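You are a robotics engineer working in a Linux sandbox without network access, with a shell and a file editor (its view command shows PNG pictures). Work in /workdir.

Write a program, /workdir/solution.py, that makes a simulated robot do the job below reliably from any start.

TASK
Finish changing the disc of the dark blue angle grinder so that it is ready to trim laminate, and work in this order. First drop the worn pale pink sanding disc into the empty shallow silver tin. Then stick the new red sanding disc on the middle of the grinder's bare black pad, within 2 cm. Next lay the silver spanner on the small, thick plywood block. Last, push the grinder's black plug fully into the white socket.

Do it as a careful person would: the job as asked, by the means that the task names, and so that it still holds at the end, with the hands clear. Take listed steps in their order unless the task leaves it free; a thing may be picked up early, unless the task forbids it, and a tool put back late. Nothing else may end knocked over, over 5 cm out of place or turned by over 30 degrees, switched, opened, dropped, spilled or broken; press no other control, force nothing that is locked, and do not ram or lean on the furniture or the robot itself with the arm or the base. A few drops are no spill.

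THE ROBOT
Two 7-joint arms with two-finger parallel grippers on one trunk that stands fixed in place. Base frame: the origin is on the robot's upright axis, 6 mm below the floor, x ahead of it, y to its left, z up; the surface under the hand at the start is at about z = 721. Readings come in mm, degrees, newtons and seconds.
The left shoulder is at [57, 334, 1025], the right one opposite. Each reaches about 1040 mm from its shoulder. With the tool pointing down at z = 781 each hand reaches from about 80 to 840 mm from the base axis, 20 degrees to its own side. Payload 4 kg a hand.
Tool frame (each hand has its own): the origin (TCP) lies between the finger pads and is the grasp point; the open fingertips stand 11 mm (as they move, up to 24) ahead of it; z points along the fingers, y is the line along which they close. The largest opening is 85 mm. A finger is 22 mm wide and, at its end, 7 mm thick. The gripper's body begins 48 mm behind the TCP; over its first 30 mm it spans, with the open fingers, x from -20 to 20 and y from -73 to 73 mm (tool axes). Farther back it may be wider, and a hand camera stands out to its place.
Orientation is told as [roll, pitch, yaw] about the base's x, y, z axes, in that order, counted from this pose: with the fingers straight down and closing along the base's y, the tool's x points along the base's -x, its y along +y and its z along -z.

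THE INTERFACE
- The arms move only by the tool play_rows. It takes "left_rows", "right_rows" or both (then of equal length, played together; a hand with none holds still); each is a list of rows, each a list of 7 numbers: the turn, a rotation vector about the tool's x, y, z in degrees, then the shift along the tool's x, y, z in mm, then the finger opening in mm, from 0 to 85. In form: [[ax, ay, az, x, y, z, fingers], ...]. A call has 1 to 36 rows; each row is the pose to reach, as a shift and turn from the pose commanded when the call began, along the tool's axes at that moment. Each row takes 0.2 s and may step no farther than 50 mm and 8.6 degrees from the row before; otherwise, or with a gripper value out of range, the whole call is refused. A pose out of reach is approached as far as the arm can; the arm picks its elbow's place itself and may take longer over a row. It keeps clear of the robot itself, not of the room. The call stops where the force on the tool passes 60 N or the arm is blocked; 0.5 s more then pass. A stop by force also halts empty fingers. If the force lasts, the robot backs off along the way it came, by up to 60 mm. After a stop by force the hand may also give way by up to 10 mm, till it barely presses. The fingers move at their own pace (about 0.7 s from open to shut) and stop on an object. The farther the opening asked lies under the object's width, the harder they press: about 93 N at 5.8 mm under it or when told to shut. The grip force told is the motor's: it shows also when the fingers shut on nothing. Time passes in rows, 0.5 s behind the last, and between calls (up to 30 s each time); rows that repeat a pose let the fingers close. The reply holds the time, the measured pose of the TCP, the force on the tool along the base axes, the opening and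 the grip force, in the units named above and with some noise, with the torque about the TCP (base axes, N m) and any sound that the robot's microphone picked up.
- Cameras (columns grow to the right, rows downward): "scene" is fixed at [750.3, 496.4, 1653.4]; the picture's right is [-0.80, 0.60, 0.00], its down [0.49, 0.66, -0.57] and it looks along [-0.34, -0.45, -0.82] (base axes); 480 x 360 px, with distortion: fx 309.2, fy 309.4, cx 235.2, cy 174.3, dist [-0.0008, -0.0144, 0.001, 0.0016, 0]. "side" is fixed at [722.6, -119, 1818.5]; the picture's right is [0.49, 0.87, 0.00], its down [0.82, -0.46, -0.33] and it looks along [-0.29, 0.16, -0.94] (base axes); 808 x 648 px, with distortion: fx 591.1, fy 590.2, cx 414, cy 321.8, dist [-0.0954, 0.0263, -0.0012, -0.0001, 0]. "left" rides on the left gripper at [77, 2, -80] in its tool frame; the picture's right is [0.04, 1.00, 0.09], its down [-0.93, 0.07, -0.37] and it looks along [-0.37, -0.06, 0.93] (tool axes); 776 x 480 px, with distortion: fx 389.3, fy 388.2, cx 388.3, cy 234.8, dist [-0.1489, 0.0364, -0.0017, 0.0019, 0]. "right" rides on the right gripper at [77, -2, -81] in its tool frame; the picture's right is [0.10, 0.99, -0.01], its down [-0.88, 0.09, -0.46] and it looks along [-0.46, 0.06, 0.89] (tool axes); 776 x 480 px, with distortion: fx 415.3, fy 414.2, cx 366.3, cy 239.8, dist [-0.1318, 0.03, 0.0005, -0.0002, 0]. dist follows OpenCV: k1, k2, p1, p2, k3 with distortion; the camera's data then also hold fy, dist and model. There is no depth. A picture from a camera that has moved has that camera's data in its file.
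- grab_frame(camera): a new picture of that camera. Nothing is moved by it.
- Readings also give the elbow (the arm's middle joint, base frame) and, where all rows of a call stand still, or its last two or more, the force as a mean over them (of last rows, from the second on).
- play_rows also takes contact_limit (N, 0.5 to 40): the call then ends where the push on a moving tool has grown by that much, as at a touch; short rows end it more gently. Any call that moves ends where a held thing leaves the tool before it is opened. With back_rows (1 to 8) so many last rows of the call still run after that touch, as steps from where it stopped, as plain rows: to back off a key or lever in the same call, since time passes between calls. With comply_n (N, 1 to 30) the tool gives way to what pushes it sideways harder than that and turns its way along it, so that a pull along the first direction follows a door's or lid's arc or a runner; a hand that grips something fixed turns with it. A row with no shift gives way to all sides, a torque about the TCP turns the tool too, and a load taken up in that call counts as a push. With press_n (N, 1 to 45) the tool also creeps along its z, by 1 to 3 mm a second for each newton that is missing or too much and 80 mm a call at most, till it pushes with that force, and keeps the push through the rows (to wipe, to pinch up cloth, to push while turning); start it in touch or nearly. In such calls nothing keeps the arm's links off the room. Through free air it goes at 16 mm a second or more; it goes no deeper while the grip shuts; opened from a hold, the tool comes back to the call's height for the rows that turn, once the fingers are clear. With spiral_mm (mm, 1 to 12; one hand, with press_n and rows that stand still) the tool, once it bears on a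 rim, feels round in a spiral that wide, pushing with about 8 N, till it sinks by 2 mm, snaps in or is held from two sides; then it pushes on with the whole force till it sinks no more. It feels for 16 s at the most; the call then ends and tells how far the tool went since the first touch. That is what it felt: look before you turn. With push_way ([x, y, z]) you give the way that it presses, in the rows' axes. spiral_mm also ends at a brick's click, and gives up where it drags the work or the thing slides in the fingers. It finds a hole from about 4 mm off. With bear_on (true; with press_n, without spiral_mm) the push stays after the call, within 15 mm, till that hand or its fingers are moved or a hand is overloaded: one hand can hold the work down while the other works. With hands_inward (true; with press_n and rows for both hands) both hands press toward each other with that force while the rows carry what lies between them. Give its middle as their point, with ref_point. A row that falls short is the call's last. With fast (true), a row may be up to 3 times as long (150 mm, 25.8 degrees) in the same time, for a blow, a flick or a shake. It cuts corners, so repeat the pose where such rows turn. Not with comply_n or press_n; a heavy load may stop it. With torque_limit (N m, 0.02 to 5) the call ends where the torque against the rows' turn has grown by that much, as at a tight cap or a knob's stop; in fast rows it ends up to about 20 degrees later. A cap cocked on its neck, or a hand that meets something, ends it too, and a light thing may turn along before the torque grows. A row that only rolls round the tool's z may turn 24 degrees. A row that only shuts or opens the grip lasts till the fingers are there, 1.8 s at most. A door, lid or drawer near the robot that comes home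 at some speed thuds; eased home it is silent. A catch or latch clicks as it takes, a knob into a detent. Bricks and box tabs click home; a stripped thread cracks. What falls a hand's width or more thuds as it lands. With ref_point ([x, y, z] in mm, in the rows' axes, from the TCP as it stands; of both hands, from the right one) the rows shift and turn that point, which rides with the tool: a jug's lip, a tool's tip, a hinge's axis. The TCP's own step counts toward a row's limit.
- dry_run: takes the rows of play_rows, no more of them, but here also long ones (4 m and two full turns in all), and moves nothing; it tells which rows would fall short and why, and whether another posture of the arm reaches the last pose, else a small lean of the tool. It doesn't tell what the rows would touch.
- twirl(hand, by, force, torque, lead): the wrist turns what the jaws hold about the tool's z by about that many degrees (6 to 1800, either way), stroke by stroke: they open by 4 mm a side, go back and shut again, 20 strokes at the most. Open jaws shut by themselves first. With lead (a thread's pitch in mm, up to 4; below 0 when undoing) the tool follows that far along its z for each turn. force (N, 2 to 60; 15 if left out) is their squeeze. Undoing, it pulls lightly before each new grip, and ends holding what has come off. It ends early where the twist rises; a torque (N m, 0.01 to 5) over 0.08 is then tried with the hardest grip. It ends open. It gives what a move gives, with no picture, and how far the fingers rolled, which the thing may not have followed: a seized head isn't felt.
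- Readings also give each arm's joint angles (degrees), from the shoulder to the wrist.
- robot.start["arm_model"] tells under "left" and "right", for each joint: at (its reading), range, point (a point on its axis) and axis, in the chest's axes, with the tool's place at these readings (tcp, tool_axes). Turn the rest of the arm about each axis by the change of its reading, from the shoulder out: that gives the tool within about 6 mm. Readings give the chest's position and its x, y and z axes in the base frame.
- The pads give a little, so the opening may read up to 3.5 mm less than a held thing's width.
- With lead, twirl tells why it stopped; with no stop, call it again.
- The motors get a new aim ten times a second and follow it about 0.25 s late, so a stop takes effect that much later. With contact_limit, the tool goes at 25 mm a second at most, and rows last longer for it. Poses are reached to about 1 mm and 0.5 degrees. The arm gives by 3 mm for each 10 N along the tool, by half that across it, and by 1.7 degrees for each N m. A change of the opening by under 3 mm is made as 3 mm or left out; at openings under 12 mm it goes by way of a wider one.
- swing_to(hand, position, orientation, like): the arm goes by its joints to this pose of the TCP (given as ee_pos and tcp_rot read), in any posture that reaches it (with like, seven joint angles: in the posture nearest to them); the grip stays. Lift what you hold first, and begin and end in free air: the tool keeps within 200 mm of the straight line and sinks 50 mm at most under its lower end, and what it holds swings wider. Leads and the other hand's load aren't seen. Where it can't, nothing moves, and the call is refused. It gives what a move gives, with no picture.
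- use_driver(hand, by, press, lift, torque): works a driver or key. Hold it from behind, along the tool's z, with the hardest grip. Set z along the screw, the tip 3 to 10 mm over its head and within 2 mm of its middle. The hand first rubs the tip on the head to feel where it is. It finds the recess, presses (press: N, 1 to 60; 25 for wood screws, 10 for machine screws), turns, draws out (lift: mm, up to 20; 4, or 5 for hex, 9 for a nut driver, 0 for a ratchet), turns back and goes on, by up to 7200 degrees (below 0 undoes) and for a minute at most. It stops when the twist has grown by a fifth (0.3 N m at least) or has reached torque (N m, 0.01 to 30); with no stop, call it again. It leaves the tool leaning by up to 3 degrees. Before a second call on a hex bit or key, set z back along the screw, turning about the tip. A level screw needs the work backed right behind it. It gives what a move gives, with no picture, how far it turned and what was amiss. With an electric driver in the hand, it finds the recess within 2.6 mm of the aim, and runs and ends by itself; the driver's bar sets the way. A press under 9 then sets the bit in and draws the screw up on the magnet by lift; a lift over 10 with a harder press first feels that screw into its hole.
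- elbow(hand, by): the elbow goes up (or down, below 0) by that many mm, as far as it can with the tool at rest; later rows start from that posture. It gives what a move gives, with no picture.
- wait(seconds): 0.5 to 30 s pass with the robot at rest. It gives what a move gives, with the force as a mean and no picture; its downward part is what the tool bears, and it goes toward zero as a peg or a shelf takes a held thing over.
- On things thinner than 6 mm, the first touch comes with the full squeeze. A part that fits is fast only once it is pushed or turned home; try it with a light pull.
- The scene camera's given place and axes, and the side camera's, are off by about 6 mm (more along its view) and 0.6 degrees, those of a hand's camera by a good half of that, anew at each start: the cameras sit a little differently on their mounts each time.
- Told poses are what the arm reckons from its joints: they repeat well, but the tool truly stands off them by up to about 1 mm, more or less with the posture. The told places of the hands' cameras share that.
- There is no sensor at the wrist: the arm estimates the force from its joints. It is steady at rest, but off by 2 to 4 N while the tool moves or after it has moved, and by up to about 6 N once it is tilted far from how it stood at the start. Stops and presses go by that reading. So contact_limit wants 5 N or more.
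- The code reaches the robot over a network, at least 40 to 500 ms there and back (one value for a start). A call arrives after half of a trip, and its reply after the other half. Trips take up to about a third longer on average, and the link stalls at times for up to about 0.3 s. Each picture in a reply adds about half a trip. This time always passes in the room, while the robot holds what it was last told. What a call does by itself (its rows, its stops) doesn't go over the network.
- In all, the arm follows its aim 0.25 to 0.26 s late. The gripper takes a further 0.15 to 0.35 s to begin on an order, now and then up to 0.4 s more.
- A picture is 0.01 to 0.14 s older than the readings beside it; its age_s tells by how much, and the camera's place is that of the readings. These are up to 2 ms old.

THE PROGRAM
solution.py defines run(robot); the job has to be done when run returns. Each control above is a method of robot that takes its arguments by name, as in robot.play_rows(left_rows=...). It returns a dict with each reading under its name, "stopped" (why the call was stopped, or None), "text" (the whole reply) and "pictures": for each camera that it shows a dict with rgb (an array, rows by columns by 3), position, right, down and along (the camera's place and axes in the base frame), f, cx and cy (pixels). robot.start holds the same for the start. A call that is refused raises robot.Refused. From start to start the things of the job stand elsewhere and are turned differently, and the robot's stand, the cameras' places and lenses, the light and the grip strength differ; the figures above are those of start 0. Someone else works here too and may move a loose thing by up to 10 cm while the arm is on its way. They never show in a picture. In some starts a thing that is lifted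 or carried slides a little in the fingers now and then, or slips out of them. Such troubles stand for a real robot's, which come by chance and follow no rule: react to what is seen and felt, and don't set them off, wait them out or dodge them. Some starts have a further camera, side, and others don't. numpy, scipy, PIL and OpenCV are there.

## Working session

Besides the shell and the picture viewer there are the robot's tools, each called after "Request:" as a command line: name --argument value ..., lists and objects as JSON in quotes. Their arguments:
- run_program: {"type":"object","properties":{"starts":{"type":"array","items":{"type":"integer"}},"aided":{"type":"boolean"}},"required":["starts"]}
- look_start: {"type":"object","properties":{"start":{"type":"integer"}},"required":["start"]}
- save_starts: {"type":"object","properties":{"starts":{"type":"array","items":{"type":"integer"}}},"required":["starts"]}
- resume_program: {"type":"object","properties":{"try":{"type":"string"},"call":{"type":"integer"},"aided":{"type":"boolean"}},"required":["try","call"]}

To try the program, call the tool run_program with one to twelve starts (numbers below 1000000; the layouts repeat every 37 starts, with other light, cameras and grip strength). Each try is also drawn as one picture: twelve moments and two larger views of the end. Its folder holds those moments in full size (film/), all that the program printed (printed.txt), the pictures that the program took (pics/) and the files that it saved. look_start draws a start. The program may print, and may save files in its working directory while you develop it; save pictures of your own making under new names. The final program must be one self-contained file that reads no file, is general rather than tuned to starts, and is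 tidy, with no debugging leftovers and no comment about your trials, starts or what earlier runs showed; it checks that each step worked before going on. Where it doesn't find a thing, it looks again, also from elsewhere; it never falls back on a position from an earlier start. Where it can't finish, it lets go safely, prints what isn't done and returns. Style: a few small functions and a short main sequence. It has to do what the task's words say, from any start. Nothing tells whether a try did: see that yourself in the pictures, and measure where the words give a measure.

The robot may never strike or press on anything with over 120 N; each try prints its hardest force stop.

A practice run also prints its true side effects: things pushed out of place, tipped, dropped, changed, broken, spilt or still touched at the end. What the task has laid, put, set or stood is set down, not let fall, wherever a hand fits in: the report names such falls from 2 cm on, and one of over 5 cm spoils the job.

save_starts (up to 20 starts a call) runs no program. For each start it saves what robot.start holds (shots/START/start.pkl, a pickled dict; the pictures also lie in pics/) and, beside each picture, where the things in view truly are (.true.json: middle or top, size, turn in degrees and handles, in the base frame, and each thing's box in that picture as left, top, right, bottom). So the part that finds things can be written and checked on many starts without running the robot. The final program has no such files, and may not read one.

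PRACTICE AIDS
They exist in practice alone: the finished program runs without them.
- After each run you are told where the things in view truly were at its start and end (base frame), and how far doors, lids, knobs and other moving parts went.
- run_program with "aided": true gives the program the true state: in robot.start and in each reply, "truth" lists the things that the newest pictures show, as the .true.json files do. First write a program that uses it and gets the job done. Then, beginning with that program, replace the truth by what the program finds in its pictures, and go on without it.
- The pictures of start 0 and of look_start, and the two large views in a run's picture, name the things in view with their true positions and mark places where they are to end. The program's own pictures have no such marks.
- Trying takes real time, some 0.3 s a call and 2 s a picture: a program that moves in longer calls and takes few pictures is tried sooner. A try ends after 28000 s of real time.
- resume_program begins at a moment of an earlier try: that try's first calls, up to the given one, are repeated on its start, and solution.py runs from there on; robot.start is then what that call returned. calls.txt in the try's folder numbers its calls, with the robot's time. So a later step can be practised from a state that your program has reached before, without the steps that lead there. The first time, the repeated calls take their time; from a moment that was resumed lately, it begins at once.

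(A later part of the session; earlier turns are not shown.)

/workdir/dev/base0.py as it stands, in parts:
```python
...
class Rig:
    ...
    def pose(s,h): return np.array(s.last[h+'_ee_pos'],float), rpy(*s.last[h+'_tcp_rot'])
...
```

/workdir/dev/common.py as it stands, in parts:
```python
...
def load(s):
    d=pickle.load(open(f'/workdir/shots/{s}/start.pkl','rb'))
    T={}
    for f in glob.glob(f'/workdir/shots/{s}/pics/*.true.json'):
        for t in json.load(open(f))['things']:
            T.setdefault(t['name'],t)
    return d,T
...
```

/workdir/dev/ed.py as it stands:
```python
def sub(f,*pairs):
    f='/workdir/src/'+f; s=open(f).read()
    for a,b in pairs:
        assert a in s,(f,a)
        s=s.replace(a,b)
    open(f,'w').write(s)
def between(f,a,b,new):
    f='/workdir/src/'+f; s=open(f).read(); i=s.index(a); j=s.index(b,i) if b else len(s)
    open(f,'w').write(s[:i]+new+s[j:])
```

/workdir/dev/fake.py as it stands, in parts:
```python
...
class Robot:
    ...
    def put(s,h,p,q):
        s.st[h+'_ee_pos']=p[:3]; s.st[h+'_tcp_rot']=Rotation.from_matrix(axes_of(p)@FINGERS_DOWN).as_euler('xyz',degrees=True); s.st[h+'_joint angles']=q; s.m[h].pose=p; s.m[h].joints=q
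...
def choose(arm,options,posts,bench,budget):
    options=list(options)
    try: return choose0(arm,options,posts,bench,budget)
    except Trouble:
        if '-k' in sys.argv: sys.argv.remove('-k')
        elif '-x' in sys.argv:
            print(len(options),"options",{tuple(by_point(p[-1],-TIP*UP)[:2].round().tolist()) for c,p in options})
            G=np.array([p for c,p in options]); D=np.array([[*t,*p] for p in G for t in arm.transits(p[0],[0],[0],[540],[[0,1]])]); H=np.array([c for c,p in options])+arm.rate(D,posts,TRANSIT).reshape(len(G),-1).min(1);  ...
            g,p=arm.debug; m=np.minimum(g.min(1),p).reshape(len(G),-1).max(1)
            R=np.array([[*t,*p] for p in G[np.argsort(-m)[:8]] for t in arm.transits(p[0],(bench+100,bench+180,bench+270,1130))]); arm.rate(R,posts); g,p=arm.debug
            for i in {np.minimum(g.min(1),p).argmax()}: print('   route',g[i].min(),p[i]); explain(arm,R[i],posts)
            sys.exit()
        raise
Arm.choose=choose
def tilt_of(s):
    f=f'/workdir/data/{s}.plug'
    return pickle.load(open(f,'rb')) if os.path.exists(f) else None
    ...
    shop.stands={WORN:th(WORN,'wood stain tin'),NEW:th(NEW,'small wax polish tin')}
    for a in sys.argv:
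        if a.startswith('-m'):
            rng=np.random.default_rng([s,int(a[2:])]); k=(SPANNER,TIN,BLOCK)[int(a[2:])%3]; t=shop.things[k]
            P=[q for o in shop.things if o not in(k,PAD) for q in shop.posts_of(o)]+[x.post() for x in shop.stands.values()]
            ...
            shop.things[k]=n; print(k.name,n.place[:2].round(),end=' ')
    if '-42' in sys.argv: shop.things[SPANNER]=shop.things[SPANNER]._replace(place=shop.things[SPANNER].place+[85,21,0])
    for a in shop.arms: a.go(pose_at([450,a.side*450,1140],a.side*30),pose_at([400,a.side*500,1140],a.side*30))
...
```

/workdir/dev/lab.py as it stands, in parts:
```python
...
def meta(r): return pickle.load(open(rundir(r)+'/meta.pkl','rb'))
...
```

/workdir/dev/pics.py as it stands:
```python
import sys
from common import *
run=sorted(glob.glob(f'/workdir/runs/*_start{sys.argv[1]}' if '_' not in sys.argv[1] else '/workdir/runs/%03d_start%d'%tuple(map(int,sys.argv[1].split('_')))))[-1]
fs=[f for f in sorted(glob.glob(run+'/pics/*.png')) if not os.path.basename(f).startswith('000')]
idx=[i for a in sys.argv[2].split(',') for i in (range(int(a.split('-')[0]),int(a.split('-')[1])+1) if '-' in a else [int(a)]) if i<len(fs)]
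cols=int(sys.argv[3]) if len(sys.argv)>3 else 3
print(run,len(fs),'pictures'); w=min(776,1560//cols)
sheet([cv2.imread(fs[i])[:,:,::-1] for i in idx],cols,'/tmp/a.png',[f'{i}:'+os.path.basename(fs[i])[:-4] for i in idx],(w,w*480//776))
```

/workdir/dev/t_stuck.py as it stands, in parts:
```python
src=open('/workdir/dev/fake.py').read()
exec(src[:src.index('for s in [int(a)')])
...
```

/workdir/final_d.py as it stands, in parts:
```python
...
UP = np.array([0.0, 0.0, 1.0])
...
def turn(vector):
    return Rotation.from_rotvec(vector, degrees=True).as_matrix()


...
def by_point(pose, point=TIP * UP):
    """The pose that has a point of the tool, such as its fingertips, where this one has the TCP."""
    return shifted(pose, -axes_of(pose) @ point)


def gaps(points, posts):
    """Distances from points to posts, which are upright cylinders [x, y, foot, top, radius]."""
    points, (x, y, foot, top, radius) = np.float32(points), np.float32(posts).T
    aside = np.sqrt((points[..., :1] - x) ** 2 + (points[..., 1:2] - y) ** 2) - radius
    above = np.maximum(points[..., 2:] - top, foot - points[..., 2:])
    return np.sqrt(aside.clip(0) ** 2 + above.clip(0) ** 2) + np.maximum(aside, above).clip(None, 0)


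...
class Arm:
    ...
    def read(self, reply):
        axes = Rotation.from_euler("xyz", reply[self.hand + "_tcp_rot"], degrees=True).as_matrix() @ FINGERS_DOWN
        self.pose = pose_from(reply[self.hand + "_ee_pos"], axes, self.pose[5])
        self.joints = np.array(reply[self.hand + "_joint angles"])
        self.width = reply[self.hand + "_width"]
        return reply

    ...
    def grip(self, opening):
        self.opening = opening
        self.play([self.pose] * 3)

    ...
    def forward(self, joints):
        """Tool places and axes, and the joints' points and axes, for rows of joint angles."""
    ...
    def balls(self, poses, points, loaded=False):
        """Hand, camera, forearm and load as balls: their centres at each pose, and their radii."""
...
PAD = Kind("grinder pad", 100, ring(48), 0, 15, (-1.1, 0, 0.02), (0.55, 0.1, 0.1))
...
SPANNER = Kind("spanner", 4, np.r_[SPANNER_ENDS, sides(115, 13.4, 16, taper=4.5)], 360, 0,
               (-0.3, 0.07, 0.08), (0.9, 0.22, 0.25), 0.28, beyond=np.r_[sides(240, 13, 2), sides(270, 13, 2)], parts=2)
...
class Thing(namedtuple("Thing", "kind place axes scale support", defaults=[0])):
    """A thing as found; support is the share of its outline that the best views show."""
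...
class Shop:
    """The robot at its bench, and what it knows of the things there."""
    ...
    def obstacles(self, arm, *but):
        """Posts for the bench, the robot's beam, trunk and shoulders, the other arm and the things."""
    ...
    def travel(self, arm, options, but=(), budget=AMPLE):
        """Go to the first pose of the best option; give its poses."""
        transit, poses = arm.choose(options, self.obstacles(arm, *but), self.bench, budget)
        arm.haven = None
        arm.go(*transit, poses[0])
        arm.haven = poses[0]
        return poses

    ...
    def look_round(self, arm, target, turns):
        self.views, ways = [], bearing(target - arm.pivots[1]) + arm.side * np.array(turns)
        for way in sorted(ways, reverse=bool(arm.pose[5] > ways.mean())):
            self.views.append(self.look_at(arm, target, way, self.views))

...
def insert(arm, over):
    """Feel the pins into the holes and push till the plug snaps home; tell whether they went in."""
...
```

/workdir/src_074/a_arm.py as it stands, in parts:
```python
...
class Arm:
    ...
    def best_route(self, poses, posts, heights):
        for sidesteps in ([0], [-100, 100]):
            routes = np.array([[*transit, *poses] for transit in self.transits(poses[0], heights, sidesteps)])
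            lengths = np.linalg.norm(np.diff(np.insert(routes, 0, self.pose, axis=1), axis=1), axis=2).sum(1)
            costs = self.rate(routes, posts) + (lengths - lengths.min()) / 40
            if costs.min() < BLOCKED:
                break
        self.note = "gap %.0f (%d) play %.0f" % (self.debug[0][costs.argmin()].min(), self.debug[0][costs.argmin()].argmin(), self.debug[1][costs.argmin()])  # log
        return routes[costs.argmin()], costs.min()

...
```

```bash
cd /workdir; grep -vE "stayed" runs/080_start188/log.txt | sed -n '/pressed/,$p' | awk '/find/{if(p!=$3)print; p=$3; next}{print}' | cut -c1-150; grep -E "find (bottle|glue|block|ply|tin)" runs/080_start188/log.txt | head; sed -n 1,200p src/c_find.py | sed -n 1,110p
```

```text
  249 c111 p35 pressed [  8.5   0.  -22.6   0.3  -2.4   0.2]
  251 c112 p35 choose left [ 420.  480. 1140.    0.   -0.   70.] cost 0 gap 43 (18) play 25
  259 c115 p35 choose left [712.  30. 951.   7. -19.  20.] cost 73 gap 18 (17) play 19
  265 c117 p36 choose left [659.  36. 936.  11.  -2.  80.] cost 124 gap 17 (18) play 15
  269 c119 p37 choose left [ 559.   69. 1087.    0.  -20.    0.] cost 145 gap 22 (6) play 26
  274 c121 p38 find spanner 3 [816.3  70.8 802.4] 0.46 0.46 scale 1.14
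  277 c122 p38 TROUBLE spanner the left arm has no free way there
  280 c124 p38 choose left [ 420.  480. 1140.    0.   -0.   70.] cost 0 gap 60 (18) play 23
  284 c125 p38 choose right [693.  25. 970.   7. -19.  20.] cost 92 gap 13 (18) play 28
  290 c127 p39 choose right [ 742.  -34.  970.   17.  -10. -300.] cost 81 gap 17 (5) play 20
  302 c130 p40 choose right [657. -13. 955.  -7.  -8. -40.] cost 147 gap 15 (5) play 21
  313 c133 p41 find spanner 3 [817.3  71.6 802.6] 0.50 0.49 scale 1.10
  316 c134 p41 TROUBLE spanner the right arm has no free way there
  321 c137 p41 choose right [841.  53. 903.  33. -23. -93.] cost 139 gap 6 (18) play 20
  327 c138 p41 push [850.  66. 803.] [-54.   9.  -0.] gain 31
  337 c140 p41    . right [841.4  54.4 826.5  33.7 -23.2 -92.6] w 0.0 F [0.8, -0.5, -2.1]  stopped in row 14 (right hand): the force on the tool chang
  337 c140 p41 land True -1.5
  348 c144 p41 choose right [712.  33. 952.   7. -19.  20.] cost 105 gap 12 (18) play 27
  353 c146 p42 choose right [ 761.  -26.  952.   17.  -10. -300.] cost 107 gap 8 (18) play 12
  366 c149 p43 choose right [ 559.   72. 1088.    0.  -20.    0.] cost 150 gap 24 (5) play 23
  380 c152 p44 find spanner 3 [845.  110.  820.8] 0.36 0.27 scale 1.03
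  380 c152 p44 choose right [ 631.   39. 1088.    7.  -19.   20.] cost 61 gap 18 (18) play 28
  383 c154 p45 choose right [ 631.   39. 1088.    7.  -19.   20.] cost 207 gap 28 (18) play 29
  386 c156 p46 choose right [ 631.   39. 1088.    7.  -19.   20.] cost 364 gap 28 (18) play 29
  388 c158 p47 find spanner 3 [873.1 132.4 802.4] 0.46 0.66 scale 1.04
  391 c159 p47 TROUBLE spanner the right arm has no free way there
  404 c167 p47 choose right [ 879.   67.  903.   11.  -39. -197.] cost 142 gap 12 (5) play 13
  416 c169 p47 push [894.  71. 802.] [-89.  16.  -0.] gain 13
  427 c171 p47    . right [ 879.5   66.8  823.1   10.9  -39.5 -196.8] w 0.0 F [2.4, 1.2, 1.1]  stopped in row 16 (right hand): the force on the tool c
  427 c171 p47 land True 1.6
  439 c175 p47 TROUBLE spanner the right arm has no free way there
  453 c183 p47 choose right [ 879.   67.  903.   11.  -39. -197.] cost 106 gap 16 (17) play 14
  455 c184 p47 push [894.  71. 802.] [-89.  16.  -0.] gain 13
  465 c186 p47    . right [ 879.2   66.6  823.3   10.5  -39.1 -196.3] w 0.0 F [3.2, -2.3, 2.9]  stopped in row 15 (right hand): the force on the tool 
  465 c186 p47 land True 1.4
  479 c190 p47 TROUBLE spanner the right arm has no free way there
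  493 c198 p47 choose right [ 879.   67.  903.   11.  -39. -197.] cost 106 gap 16 (17) play 14
  495 c199 p47 push [894.  71. 802.] [-89.  16.  -0.] gain 13
  505 c201 p47    . right [ 879.6   67.2  823.1   10.7  -39.7 -196.8] w 0.0 F [-0.6, -0.5, 0.8]  stopped in row 15 (right hand): the force on the tool
  505 c201 p47 land True 1.6
  518 c205 p47 TROUBLE spanner the right arm has no free way there
  531 c213 p47 choose right [ 879.   67.  903.   11.  -39. -197.] cost 106 gap 16 (17) play 14
  533 c214 p47 push [894.  71. 802.] [-89.  16.  -0.] gain 13
  544 c216 p47    . right [ 879.4   67.2  823.    10.8  -39.4 -196.4] w 0.0 F [1.2, 2.5, -0.7]  stopped in row 16 (right hand): the force on the tool 
  544 c216 p47 land True 1.7
  557 c220 p47 TROUBLE spanner the right arm has no free way there
  571 c228 p47 choose right [ 879.   67.  903.   11.  -39. -197.] cost 106 gap 16 (17) play 14
  573 c229 p47 push [894.  71. 802.] [-89.  16.  -0.] gain 13
  583 c231 p47    . right [ 879.1   67.7  823.1   10.9  -39.2 -196.7] w 0.0 F [2.1, 0.6, 2.4]  stopped in row 14 (right hand): the force on the tool c
  583 c231 p47 land True 1.6
  596 c235 p47 TROUBLE spanner the right arm has no free way there
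  609 c243 p47 choose right [ 879.   67.  903.   11.  -39. -197.] cost 106 gap 16 (17) play 14
  611 c244 p47 push [894.  71. 802.] [-89.  16.  -0.] gain 13
  622 c246 p47    . right [ 880.    66.8  823.1   10.8  -39.4 -196.6] w 0.0 F [3.1, -1.1, 0.7]  stopped in row 15 (right hand): the force on the tool 
  622 c246 p47 land True 1.6
  634 c250 p47 TROUBLE spanner the right arm has no free way there
  638 c252 p47 choose right [ 420. -480. 1140.    0.   -0.  -70.] cost 0 gap 34 (5) play 24
   60 c42 p18 find glue bottle 18 [695.1 175.1 806.9] 0.29 0.61 scale 1.09
   60 c42 p18 find plywood block 18 [507.6 189.6 816.1] 0.63 0.95 scale 1.07


# ---------------------------------------------------------- finding things

def ring(radius, x=0.0, count=48):
    """An outline: rows of a point and the direction of the edge there."""
    angles = np.arange(count) * 360 / count
    return np.c_[radius * heading(angles) + [x, 0, 0], heading(angles + 90)]


def sides(length, width, count=12, taper=0.0):
    """The two long sides of an oblong."""
    return np.array([[x * length, side * (width + x * taper) / 2, 0, -side, 0, 0]
                     for side in (1, -1) for x in np.linspace(-0.45, 0.45, count)])


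def oblong(length, width):
    return np.r_[sides(length, width), sides(width, length)[:, [1, 0, 2, 4, 3, 5]] * [1, 1, 1, 1, -1, 1]]


@dataclass(eq=False)
class Kind:
    """How a thing's top looks."""
    name: str
    height: float           # over the bench, as a rule
    outline: np.ndarray
    period: int             # the outline repeats after this turn
    inset: float            # the colour holds this far inside the outline
    colour: tuple
    spread: tuple
    least: float = 0.3      # share of the outline that has to be seen
    beyond: object = None   # edges that must not be there
    parts: int = 1          # so many equal parts of the outline must each be there
    solid: object = None    # gives the outline of a thing that is not flat


WORN = Kind("worn disc", 118, ring(49), 0, 15, (-0.35, 0.22, 0.09), (0.5, 0.12, 0.12), 0.38)
NEW = Kind("new disc", 72, ring(49), 0, 15, (-0.65, 0.55, 0.08), (0.5, 0.2, 0.2), 0.45)
PAD = Kind("grinder pad", 100, ring(48), 0, 15, (-1.1, 0, 0.02), (0.55, 0.1, 0.1))
TIN = Kind("shallow tin", 51, ring(60), 0, 15, (-0.45, 0, 0.02), (0.5, 0.1, 0.1), 0.22)
TUB = Kind("screw tub", 76, ring(35), 0, 10, (-0.9, 0.45, 0.62), (0.6, 0.25, 0.3), 0)
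BLOCK = Kind("plywood block", 18, oblong(136, 97), 180, 15, (-0.1, 0.11, 0.16), (0.45, 0.08, 0.09))
SPANNER_ENDS = np.r_[ring(10.3, -75, 15)[2:-1], ring(6, -75, 10), ring(14, 70.5, 16)[np.r_[-6:-1, 2:7]]]
SPANNER = Kind("spanner", 4, np.r_[SPANNER_ENDS, sides(115, 13.4, 16, taper=4.5)], 360, 0,
               (-0.3, 0.07, 0.08), (0.9, 0.22, 0.25), 0.28, beyond=np.r_[sides(240, 13, 2), sides(270, 13, 2)], parts=2)
SOCKET = Kind("socket", 43, np.r_[oblong(83, 83), ring(2.9, -9.6, 12), ring(2.9, 9.6, 12)],
              180, 12, (0.05, 0, 0), (0.6, 0.12, 0.12))
BOTTLE = Kind("glue bottle", 8, ring(38), 0, 22, (-0.6, 0.42, 0.12), (0.5, 0.25, 0.2), 0)
GRINDER = Kind("grinder", 40, oblong(170, 58), 180, 22, (-1, -0.07, -0.1), (0.6, 0.12, 0.12), 0)


class Thing(namedtuple("Thing", "kind place axes scale support", defaults=[0])):
    """A thing as found; support is the share of its outline that the best views show."""

    @property
    def radius(self):
        return self.scale * np.linalg.norm(self.kind.outline[:, :2], axis=1).max()

    def outline(self, eye=np.full(3, 999)):
        """Points of its outline as seen from the eye, and the directions of the edge there."""
        rows = self.kind.solid((eye - self.place) @ self.axes / self.scale) if self.kind.solid else self.kind.outline
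        return self.place + self.scale * rows[:, :3] @ self.axes.T, rows[:, 3:] @ self.axes.T

    def post(self, foot=0):
        return [*self.place[:2], foot, self.place[2], self.radius]

    def into_tool(self, pose):
        return self._replace(place=(self.place - pose[:3]) @ axes_of(pose), axes=axes_of(pose).T @ self.axes)

    def from_tool(self, pose):
        return self._replace(place=pose[:3] + axes_of(pose) @ self.place, axes=axes_of(pose) @ self.axes)


def apart(a, b):
    """The level distance between two things."""
    return np.linalg.norm((a.place - b.place)[:2])


def likeness(colours, kind):
    return np.exp(-0.5 * (((colours - np.float32(kind.colour)) / np.float32(kind.spread)) ** 2).sum(-1) ** 2)


def level_grid(centre, reach, z, pitch=2.0):
    x, y = np.mgrid[-reach[0]:reach[0]:pitch, -reach[1]:reach[1]:pitch]
    return np.dstack([x + centre[0], y + centre[1], np.full_like(x, z)])


def overlay(views, grid, kind):
    """Lay the views on a level grid: the edges that they agree on (as doubled angles), and the kind's colour."""
    edges, colour, seen = 0, 0, 0
    for view in views:
        colours, free = view.sample(grid)
        slope = cv2.Sobel(colours, -1, 0, 1) + 1j * cv2.Sobel(colours, -1, 1, 0)
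        edge = slope ** 2 @ np.float32([1, 2, 2])
        edges += free * edge / (np.abs(edge) + 0.08)
        colour += free * likeness(colours, kind)
        seen += free
    colour /= seen + 0.1
    if kind in (SOCKET, BLOCK):     # the cord may lie across these
        colour = cv2.morphologyEx(colour, cv2.MORPH_CLOSE, np.ones((9, 9)))
    return edges / (seen + 0.5), cv2.erode(colour, np.ones((7, 7)))


def search(kind, views, centre, reach, heights, size, count=3, spacing=25):
    """The few places, with turn and scale, where the views best show the kind's outline round its colour."""
    leeway = {PLUG: [0.7, 0.95, 1, 1.05], SPANNER: [0.95, 1, 1.05]}.get(kind, [1])
    scales = np.multiply(size, leeway) if size else [0.92, 0.96, 1, 1.05, 1.1]
    grids = [level_grid(centre, reach, z) for z in heights]
    rows, columns, margin = *grids[0].shape[:2], 90
    best, guesses, which = np.zeros((rows, columns), np.float32), [], np.zeros((rows, columns), int)
```

```bash
cd /workdir/dev; python3 pics.py 80_188 38-46 3; sed -n 40,80p lab.py; cat build.py
```

```text
/workdir/runs/080_start188 47 pictures
    V=[]
    for i in (range(len(S)) if idx is None else idx):
        p=S[i]; a=FA(p['hand']); a.pose=p['pose']; a.width=p['width']
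        a.camera_error=next((q['err'] for q in S[i:] if q['hand']==p['hand'] and q['bench']),p['err'])
        p['rgb']=cv2.imread(fs[i])[:,:,::-1].copy(); v=View(a,p); v.rgb=p['rgb']; v.truth=p['truth']; v.pose=p['pose']; v.pic=p; v.i=i; V.append(v)
    return V
def rect(v,place,axes,half,pitch):
    y,x=np.mgrid[half[1]:-half[1]:-pitch,-half[0]:half[0]:pitch]
    P=place+x[...,None]*axes[:,0]+y[...,None]*axes[:,1]
    return cv2.remap(v.rgb,v.project(P).astype(np.float32),None,cv2.INTER_CUBIC)
import glob,sys,re
s=''.join(open(f).read() for f in sorted(glob.glob('/workdir/src/[a-z]_*.py')))
if 'final' in sys.argv: s=''.join(l for l in s.splitlines(True) if not (l.strip().startswith('log(') or l.rstrip().endswith('# log')))
else: s+=open('/workdir/dev/logging.txt').read()+''.join(open(f).read() for f in sys.argv[1:])
compile(s,'s','exec'); open('/workdir/solution.py','w').write(s); print(len(s.splitlines()),'lines')
```

View /tmp/a.png

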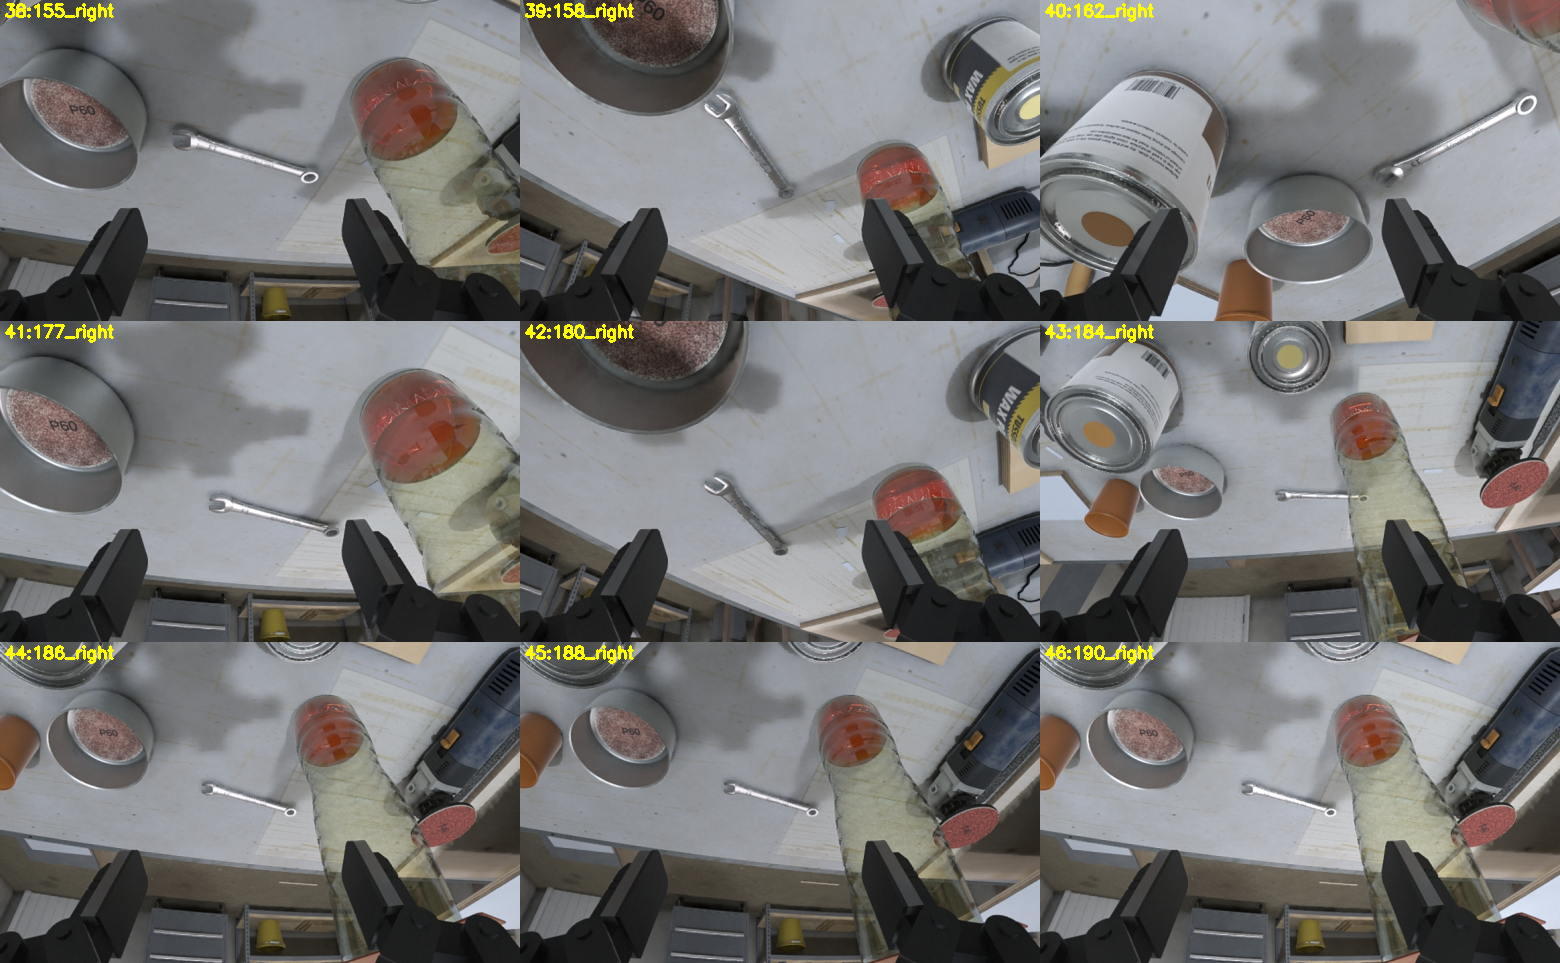

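View /workdir/runs/080_start188/film.png

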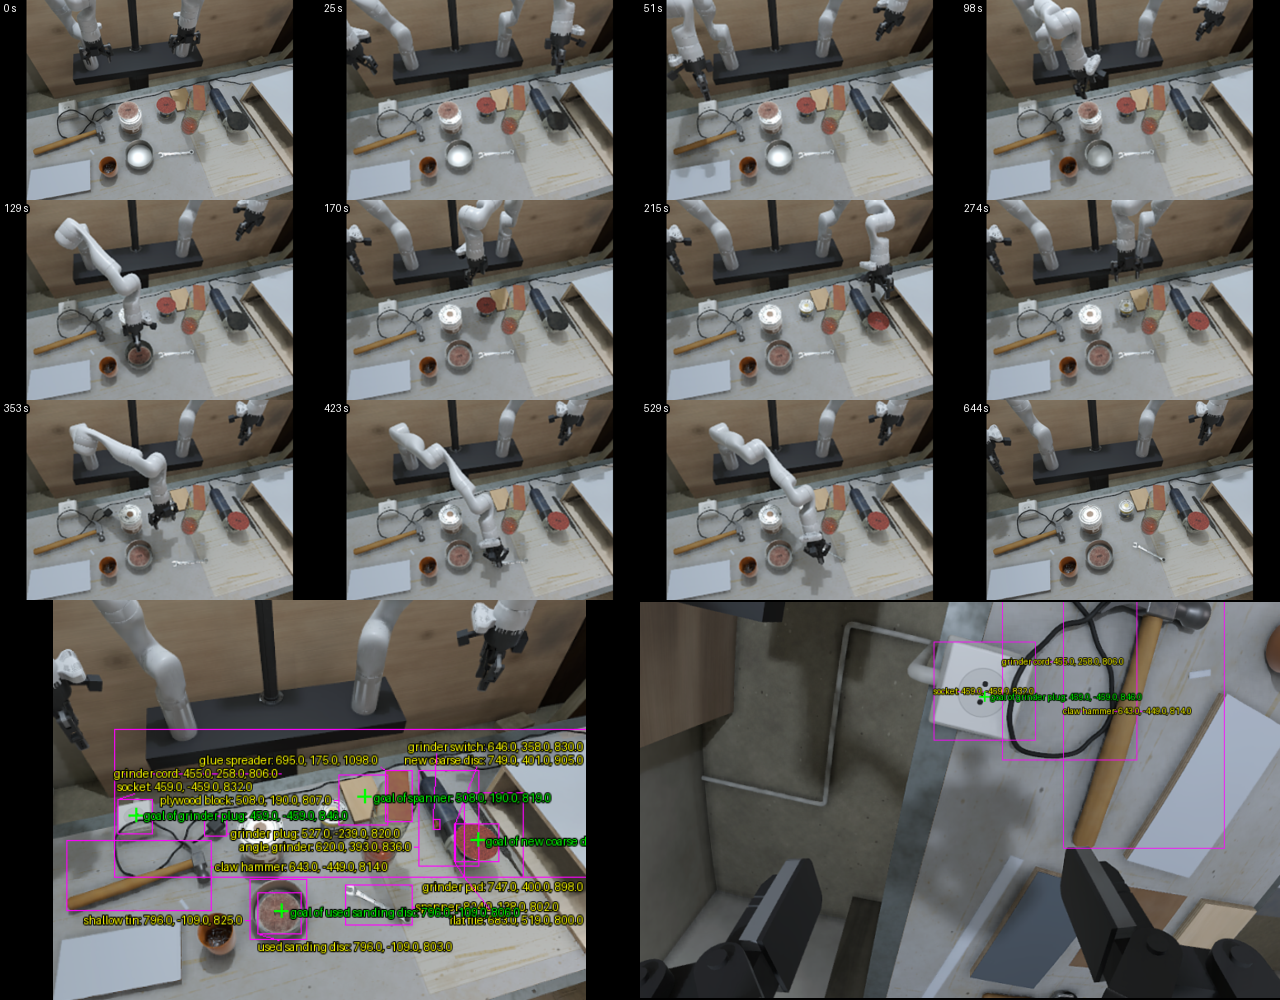

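```bash
cd /workdir/dev; python3 - <<'EOF'
from ed import *
s=open('fake.py').read()
s=s.replace("    if '-42' in sys.argv:","""    for a in sys.argv:
        if a.startswith('-p'): x,y,w=map(float,a[2:].split(',')); shop.things[SPANNER]=shop.things[SPANNER]._replace(place=np.r_[x,y,shop.things[SPANNER].place[2]],axes=turn(UP*w))
    if '-42' in sys.argv:""")
open('fake.py','w').write(s)
EOF
export OMP_NUM_THREADS=1; timeout 550 python3 fake.py 188 -s -v -p873,132,-96 2>&1 | cut -c1-200; cat /tmp/stress0.txt | grep -c "Not done"; wc -l /tmp/stress0.txt; python3 - <<'EOF'
import sys; sys.path.insert(0,'/workdir/dev')
from lab import *
S=meta('80_188'); p=S[-1]; print(p.keys()); print(p['arms']); print({k:(np.round(v[0]),round(v[2],2)) for k,v in p['things'].items()})
EOF
```

```text
   look_at choose left [ 630.   44. 1087.    7.  -19.   20.] cost 82 gap 14 (13) play 13
   look_at choose left [ 744.  356. 1087.  -17.  -10.  300.] cost 160 gap 34 (13) play 2
   look_at choose left [ 630.   44. 1087.    7.  -19.   20.] cost 254 gap 14 (13) play 22
   bring TROUBLE spanner the left arm has no free way there
   park choose left [ 420.  480. 1140.    0.   -0.   70.] cost 4 gap 46 (13) play 17
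   look_at choose right [ 630.   44. 1087.    7.  -19.   20.] cost 66 gap 14 (13) play 14
   look_at choose right [ 630.   44. 1087.    7.  -19.   20.] cost 210 gap 24 (13) play 27
   look_at choose right [ 630.   44. 1087.    7.  -19.   20.] cost 370 gap 24 (13) play 27
   bring TROUBLE spanner the right arm has no free way there
   reach_over choose right [884.  64. 905.  13. -38. -13.] cost 132 gap 13 (5) play 12
   look_at choose right [ 751.  -12. 1005.   17.  -10. -300.] cost 107 gap 5 (13) play 6
   look_at choose right [ 594.   47. 1087.    7.  -19.   20.] cost 95 gap 33 (13) play 26
   look_at choose right [ 594.   47. 1087.    7.  -19.   20.] cost 244 gap 48 (13) play 28
   take_spanner choose right [ 809.  103.  913.   37.  -30. -133.] cost 170 gap 6 (13) play 32
   lay_spanner choose right [ 472.  214.  930.  -23.  -44. -228.] cost 159 gap 0 (13) play 28
   look_at choose right [ 512.  213. 1006.   10.   -2. -100.] cost 23 gap 22 (13) play 16
   look_at choose right [442. 214. 994.  -2.  -5. -20.] cost 2 gap 42 (13) play 19
   look_at choose right [454. 145. 994.   3.  -4.  40.] cost 6 gap 94 (6) play 16
   park choose right [ 420. -480. 1140.    0.   -0.  -70.] cost 3 gap 60 (13) play 16
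188 rows 723 calls 53 19s look max 370 | bring !spanner|bring !spanner|reach_o 132 g13 (5) p12|push ![-80.   8.] w-42|take_sp 170 g6 (13) p32|lay_spa 159 g0 (13) p28
5
37 /tmp/stress0.txt
dict_keys(['position', 'right', 'down', 'along', 'f', 'cx', 'cy', 'fy', 'dist', 'model', 'age_s', 'hand', 'pose', 'width', 'err', 'truth', 'arms', 'bench', 'stands', 'things'])
{'left': (array([ 421.4 ,  480.7 , 1140.4 ,    0.15,   -0.16,   69.7 ]), 45.6, None, None, array([-64.2,  18.6, -60.1,  76.2,  16.2,  93.9, 117. ]), array([522.5 ,  36.4 , 892.1 ,  54.5 , -65.23, 130.08]), np.float64(45.0)), 'right': (array([ 631.  ,   38.7 , 1088.1 ,    7.06,  -18.61,   19.95]), 85.2, None, None, array([ 16.6,  47.4, -57.2,  45. ,  50. ,  84.6, 146.5]), array([ 526.4 , -116.4 ,  934.6 ,  -14.76,  -83.61,  -99.91]), 85.0)}
{'grinder pad': (array([748., 399., 904.]), np.float64(1.09)), 'grinder': (array([609., 393., 841.]), np.float64(1.11)), 'worn disc': (array([ 800., -107.,  806.]), np.float64(1.07)), 'new disc': (array([749., 401., 905.]), np.float64(1.07)), 'shallow tin': (array([ 795., -109.,  850.]), np.float64(1.09)), 'screw tub': (array([ 835., -257.,  881.]), np.float64(1.1)), 'glue bottle': (array([695., 175., 807.]), np.float64(1.09)), 'plywood block': (array([508., 190., 816.]), np.float64(1.07)), 'socket': (array([ 458., -459.,  842.]), np.float64(1.06)), 'spanner': (array([874., 127., 802.]), np.float64(1.04)), 'plug': (array([ 527., -239.,  831.]), np.float64(1.1))}
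```

```bash
cd /workdir/dev; cat > state.py <<'EOF'
# the Shop as at a picture of a logged run, on the kinematic stand-in
src=open('/workdir/dev/fake.py').read()
exec(src[:src.index('def tilt_of')])
def state(run,i):
    p=meta(run)[i]; d0=dict(load(0)[0]); r=Robot(d0); shop=Shop(r)
    K={k.name:k for k in globals().values() if isinstance(k,Kind)}
    mk=lambda n,t: Thing(K[n],np.array(t[0]),np.array(t[1]),t[2],t[3])
    shop.bench=p['bench']; shop.things={K[n]:mk(n,t) for n,t in p['things'].items()}; shop.stands={K[n]:mk(n,t) for n,t in p['stands'].items()}; shop.scale=shop.things[PAD].scale
    for a in shop.arms:
        st=p['arms'][a.hand]; r.put(a.hand,st[0],st[4]); r.st[a.hand+'_width']=st[1]; a.pose=st[0]; a.read(r.st); a.opening=min(85,st[1])
    shop.look=lambda arm:Thing(0,by_point(arm.pose,[-77,0,80])[:3],0,0)
    return r,shop
EOF
cat > /tmp/t.py <<'EOF'
import sys; sys.argv+=['-v']; sys.path.insert(0,'/workdir/dev')
exec(open('/workdir/dev/state.py').read())
r,shop=state('80_188',46); arm=shop.right
shop.things[SPANNER]=shop.things[SPANNER]._replace(place=np.array([873.1,132.4,802.4]))
arm.grip(0)
shop.travel(arm,[(0,[np.array([879.,67,903,11,-39,-197])])])
print(arm.joints.round())
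for w in (0,45,85):
    arm.grip(w); c,rad=arm.balls(arm.pose[None],arm.forward(arm.joints[None])[2]); posts=shop.obstacles(arm); g=(gaps(c,posts)-rad[:,None])[0]; print(w,g.min(),np.unravel_index(g.argmin(),g.shape))
sys.argv+=['-x']
shop.look_round(arm,shop.things[SPANNER].place,(0,70,140))
EOF
OMP_NUM_THREADS=1 python3 /tmp/t.py 2>&1 | cut -c1-250
```

```text
   <module> choose right [ 879.   67.  903.   11.  -39. -197.] cost 28 gap 12 (5) play 13
[ 27.  72. -12.  22.  25.  48. -54.]
0 28.187606811523438 (np.int64(18), np.int64(18))
45 28.187606811523438 (np.int64(18), np.int64(18))
85 28.187606811523438 (np.int64(18), np.int64(18))
285 options {(913.0, 24.0), (846.0, 132.0), (864.0, 83.0), (821.0, 176.0), (947.0, 44.0), (759.0, 112.0), (973.0, 191.0), (987.0, 153.0), (848.0, 123.0), (799.0, 221.0), (925.0, 89.0), (769.0, 132.0), (882.0, 182.0), (833.0, 241.0), (808.0, 187.0), (
hopes [  126.   170. 10236. 10294. 10491. 10551. 10734. 10786.]
   route -12.24468994140625 -11.956845513886195
      leg 0 [ 879.   67.  903.   11.  -39. -197.] gap,ball,post (28, 18, 18) [ 695.  175. 1061. 1110.   79.] miss 0 [ 27.  72. -12.  22.  25.  48. -54.] minq2 72
      leg 1 [ 879.   67.  903.   11.  -39. -197.] gap,ball,post (28, 18, 18) [ 695.  175. 1061. 1110.   79.] miss 0 [ 27.  72. -12.  22.  25.  48. -54.] minq2 72
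      leg 2 [ 675.  -34. 1088.   13.  -15.   40.] gap,ball,post (-2, 19, 18) [ 695.  175. 1061. 1110.   79.] miss 12 [  5.  49. -61.  44.  43.  83. 175.] minq2 49
      leg 3 [ 675.  -34. 1088.   13.  -15.   40.] gap,ball,post (87, 1, 18) [ 695.  175. 1061. 1110.   79.] miss 11 [  4.  51. -67.  44.  49.  84. 175.] minq2 49
      leg 4 [ 675.  -34. 1088.   13.  -15.   40.] gap,ball,post (87, 1, 18) [ 695.  175. 1061. 1110.   79.] miss 2 [  3.  51. -68.  44.  50.  85. 175.] minq2 51
```

```bash
cd /workdir/dev; sed -i 's/arm.transits(p\[0\],(bench+100,bench+180,bench+270,1130))/arm.transits(p[0],(bench+100,bench+180,bench+270,1130),(0,-100,100))/' fake.py; export OMP_NUM_THREADS=1; python3 /tmp/t.py 2>&1 | cut -c1-250 | tail -7; cat /tmp/stress0.txt | tail -2 | cut -c1-700; pgrep -fa fake.py; python3 fake.py 188 -s -v -p773,112,-96 2>&1 | grep -v look_at | cut -c1-200 | head -12
```

```text
hopes [  126.   170. 10236. 10294. 10491. 10551. 10734. 10786.]
   route -3.065277099609375 7.141049010824177
      leg 0 [ 879.   67.  903.   11.  -39. -197.] gap,ball,post (28, 18, 18) [ 695.  175. 1061. 1110.   79.] miss 0 [ 27.  72. -12.  22.  25.  48. -54.] minq2 72
      leg 1 [ 380.  -33.  903.   11.  -39. -197.] gap,ball,post (7, 3, 5) [ 609. -122.  798.  924.   58.] miss 5 [ 110.   30.   65.  137.   28.   -5. -102.] minq2 30
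      leg 2 [ 380.  -56. 1088.    7.  -19. -197.] gap,ball,post (44, 22, 2) [   0    0    0 2000   50] miss 0 [ 96.   2.  51. 101.   8.  60. -65.] minq2 1
      leg 3 [ 630.   44. 1088.    7.  -19.   20.] gap,ball,post (25, 1, 18) [ 695.  175. 1061. 1110.   79.] miss 0 [ 40.  39.  11.  46.  -3.  76. 168.] minq2 5
      leg 4 [ 630.   44. 1088.    7.  -19.   20.] gap,ball,post (25, 1, 18) [ 695.  175. 1061. 1110.   79.] miss 0 [ 40.  39.  11.  46.  -3.  76. 168.] minq2 39
spanner [713. -49.] 187 rows 452 calls 36 8s look max 42 | bring !spanner|reach_o 68 g10 (11) p10|push ![-23.  39.] w23
spanner [668.  -1.] 172 rows 338 calls 23 17s look max 29 | lay_spa 178 g-2 (13) p12
18102 sh -c for m in 0 3 6 9 12 15 18 21 24 27; do python3 fake.py 188 193 190 187 172 114 119 3 8 -s -m$m; done
   bring TROUBLE spanner the left arm has no free way there
   park choose left [ 420.  480. 1140.    0.   -0.   70.] cost 4 gap 25 (6) play 15
   bring TROUBLE spanner the right arm has no free way there
   park choose right [ 420. -480. 1140.    0.   -0.  -70.] cost 0 gap 30 (5) play 22
   bring TROUBLE spanner the left arm has no free way there
   park choose left [ 420.  480. 1140.    0.   -0.   70.] cost 0 gap 78 (13) play 20
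   take_spanner choose right [771.  94. 912.  48.  -5. -96.] cost 80 gap 15 (13) play 14
   bring TROUBLE spanner the right arm has no free way there
   reach_over choose right [729.  47. 904.  23. -12. -94.] cost 69 gap 13 (12) play 18
   bring TROUBLE spanner the right arm has no free way there
   reach_over choose right [ 828.   58.  902.   10.  -35. -164.] cost 73 gap 14 (13) play 21
   take_spanner choose right [ 754.   86.  914.   34.  -12. -290.] cost 58 gap 15 (12) play 27
```

```bash
cd /workdir/dev; kill 18102 18127; python3 - <<'EOF'
s=open('fake.py').read()
s=s.replace("        elif '-x' in sys.argv:","        elif '-x' in sys.argv or ('-xl' in sys.argv and arm.load):")
open('fake.py','w').write(s)
EOF
export OMP_NUM_THREADS=1; python3 fake.py 188 -s -v -p773,112,-96 -xl 2>&1 | grep -v look_at | cut -c1-220 | tail -12
```

```text
   bring TROUBLE spanner the left arm has no free way there
   park choose left [ 420.  480. 1140.    0.   -0.   70.] cost 0 gap 78 (13) play 20
   take_spanner choose right [771.  94. 912.  48.  -5. -96.] cost 80 gap 15 (13) play 14
360 options {(509.0, 190.0), (507.0, 191.0), (508.0, 191.0), (507.0, 190.0), (508.0, 190.0), (509.0, 189.0), (507.0, 189.0), (508.0, 189.0), (509.0, 191.0)}
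hopes [12. 14. 18. 18. 31. 33. 37. 37.]
   route -15.878562927246094 1.6603517551918643
      leg 0 [771.  94. 978.  48.  -5. -96.] gap,ball,post (14, 19, 13) [ 695.  175. 1062. 1112.   79.] miss 0 [ 13.  75. -46.  10.   1.  77.  66.] minq2 75
      leg 1 [ 580.   -6.  978.    0.    0. -206.] gap,ball,post (-2, 22, 12) [ 695.  175.  798. 1106.   51.] miss 0 [ 28.  46. -10.  50.   7.  84. -62.] minq2 46
      leg 2 [ 580.   97.  978.    0.    0. -206.] gap,ball,post (-6, 15, 13) [ 695.  175. 1062. 1112.   79.] miss 0 [ 38.  60.  -9.  22.   8.  99. -67.] minq2 47
      leg 3 [ 494.  197.  978.  -18.  -37. -206.] gap,ball,post (-4, 15, 13) [ 695.  175. 1062. 1112.   79.] miss 0 [ 71.  57.  10.  41.  33.  85. -95.] minq2 52
      leg 4 [ 494.  197.  935.  -18.  -37. -206.] gap,ball,post (32, 21, 6) [570.  77. 798. 877.  41.] miss 0 [ 71.  59.  10.  45.  33.  80. -99.] minq2 57
      leg 5 [ 494.  197.  863.  -18.  -37. -206.] gap,ball,post (23, 9, 16) [506. 222. 798. 816.  23.] miss 0 [  71.   63.   10.   50.   34.   73. -104.] minq2 59bash: kill: (18127) - No such process
```

```bash
cd /workdir; cp -r src src_078; cd dev; python3 - <<'EOF'
from ed import *
sub('/workdir/src/a_arm.py',("for sidesteps in ([0], [-100, 100]):","for sidesteps in ([0], [-100, 100], [self.side * 220, self.side * 400]):"))
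EOF
export OMP_NUM_THREADS=1; python3 fake.py 188 -s -v -p773,112,-96 -xl 2>&1 | grep -v look_at | cut -c1-220 | tail -12 & python3 /tmp/t.py 2>&1 | cut -c1-250 | tail -8; wait; cat ed.py
```

```text
285 options {(913.0, 24.0), (846.0, 132.0), (864.0, 83.0), (821.0, 176.0), (947.0, 44.0), (759.0, 112.0), (973.0, 191.0), (987.0, 153.0), (848.0, 123.0), (799.0, 221.0), (925.0, 89.0), (769.0, 132.0), (882.0, 182.0), (833.0, 241.0), (808.0, 187.0), (
hopes [  126.   170. 10236. 10294. 10491. 10551. 10734. 10786.]
   route -3.065277099609375 7.141049010824177
      leg 0 [ 879.   67.  903.   11.  -39. -197.] gap,ball,post (28, 18, 18) [ 695.  175. 1061. 1110.   79.] miss 0 [ 27.  72. -12.  22.  25.  48. -54.] minq2 72
      leg 1 [ 380.  -33.  903.   11.  -39. -197.] gap,ball,post (7, 3, 5) [ 609. -122.  798.  924.   58.] miss 5 [ 110.   30.   65.  137.   28.   -5. -102.] minq2 30
      leg 2 [ 380.  -56. 1088.    7.  -19. -197.] gap,ball,post (44, 22, 2) [   0    0    0 2000   50] miss 0 [ 96.   2.  51. 101.   8.  60. -65.] minq2 1
      leg 3 [ 630.   44. 1088.    7.  -19.   20.] gap,ball,post (25, 1, 18) [ 695.  175. 1061. 1110.   79.] miss 0 [ 40.  39.  11.  46.  -3.  76. 168.] minq2 5
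      leg 4 [ 630.   44. 1088.    7.  -19.   20.] gap,ball,post (25, 1, 18) [ 695.  175. 1061. 1110.   79.] miss 0 [ 40.  39.  11.  46.  -3.  76. 168.] minq2 39
   bring TROUBLE spanner the left arm has no free way there
   park choose left [ 420.  480. 1140.    0.   -0.   70.] cost 0 gap 78 (13) play 20
   take_spanner choose right [771.  94. 912.  48.  -5. -96.] cost 80 gap 15 (13) play 14
360 options {(509.0, 190.0), (507.0, 191.0), (508.0, 191.0), (507.0, 190.0), (508.0, 190.0), (509.0, 189.0), (507.0, 189.0), (508.0, 189.0), (509.0, 191.0)}
hopes [12. 14. 18. 18. 31. 33. 37. 37.]
   route -15.878562927246094 1.6603517551918643
      leg 0 [771.  94. 978.  48.  -5. -96.] gap,ball,post (14, 19, 13) [ 695.  175. 1062. 1112.   79.] miss 0 [ 13.  75. -46.  10.   1.  77.  66.] minq2 75
      leg 1 [ 580.   -6.  978.    0.    0. -206.] gap,ball,post (-2, 22, 12) [ 695.  175.  798. 1106.   51.] miss 0 [ 28.  46. -10.  50.   7.  84. -62.] minq2 46
      leg 2 [ 580.   97.  978.    0.    0. -206.] gap,ball,post (-6, 15, 13) [ 695.  175. 1062. 1112.   79.] miss 0 [ 38.  60.  -9.  22.   8.  99. -67.] minq2 47
      leg 3 [ 494.  197.  978.  -18.  -37. -206.] gap,ball,post (-4, 15, 13) [ 695.  175. 1062. 1112.   79.] miss 0 [ 71.  57.  10.  41.  33.  85. -95.] minq2 52
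      leg 4 [ 494.  197.  935.  -18.  -37. -206.] gap,ball,post (32, 21, 6) [570.  77. 798. 877.  41.] miss 0 [ 71.  59.  10.  45.  33.  80. -99.] minq2 57
      leg 5 [ 494.  197.  863.  -18.  -37. -206.] gap,ball,post (23, 9, 16) [506. 222. 798. 816.  23.] miss 0 [  71.   63.   10.   50.   34.   73. -104.] minq2 59
def sub(f,*pairs):
    f='/workdir/src/'+f; s=open(f).read()
    for a,b in pairs:
        assert a in s,(f,a)
        s=s.replace(a,b)
    open(f,'w').write(s)
def between(f,a,b,new):
    f='/workdir/src/'+f; s=open(f).read(); i=s.index(a); j=s.index(b,i) if b else len(s)
    open(f,'w').write(s[:i]+new+s[j:])Traceback (most recent call last):
  File "<stdin>", line 2, in <module>
  File "/workdir/dev/ed.py", line 2, in sub
    f='/workdir/src/'+f; s=open(f).read()
                           ~~~~^^^
FileNotFoundError: [Errno 2] No such file or directory: '/workdir/src//workdir/src/a_arm.py'
```

```bash
cd /workdir/dev; python3 - <<'EOF'
from ed import *
sub('a_arm.py',("for sidesteps in ([0], [-100, 100]):","for sidesteps in ([0], [-100, 100], [self.side * 220, self.side * 400]):"))
EOF
export OMP_NUM_THREADS=1; python3 fake.py 188 -s -v -p773,112,-96 -xl 2>&1 | grep -v look_at | cut -c1-220 | tail -12 & python3 /tmp/t.py 2>&1 | cut -c1-250 | tail -8; wait
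```

```text
   <module> choose right [ 879.   67.  903.   11.  -39. -197.] cost 28 gap 12 (5) play 13
[ 27.  72. -12.  22.  25.  48. -54.]
0 28.187606811523438 (np.int64(18), np.int64(18))
45 28.187606811523438 (np.int64(18), np.int64(18))
85 28.187606811523438 (np.int64(18), np.int64(18))
   look_at choose right [ 630.   44. 1088.    7.  -19.   20.] cost 246 gap 0 (5) play 25
   look_at choose right [ 675.  -34. 1088.   13.  -15.   40.] cost 199 gap 35 (18) play 1
   look_at choose right [ 630.   44. 1088.    7.  -19.   20.] cost 252 gap 15 (18) play 21
   bring TROUBLE spanner the left arm has no free way there
   park choose left [ 420.  480. 1140.    0.   -0.   70.] cost 4 gap 25 (6) play 15
   bring TROUBLE spanner the right arm has no free way there
   park choose right [ 420. -480. 1140.    0.   -0.  -70.] cost 0 gap 30 (5) play 22
   bring TROUBLE spanner the left arm has no free way there
   park choose left [ 420.  480. 1140.    0.   -0.   70.] cost 0 gap 78 (13) play 20
   take_spanner choose right [771.  94. 912.  48.  -5. -96.] cost 80 gap 15 (13) play 14
   lay_spanner choose right [ 496.  177.  929.   36.  -31. -131.] cost 200 gap -2 (12) play 2
   park choose right [ 420. -480. 1140.    0.   -0.  -70.] cost 1 gap 27 (2) play 23
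188 rows 677 calls 52 21s look max 222 | bring !spanner|bring !spanner|bring !spanner|take_sp 80 g15 (13) p14|lay_spa 200 g-2 (12) p2
```

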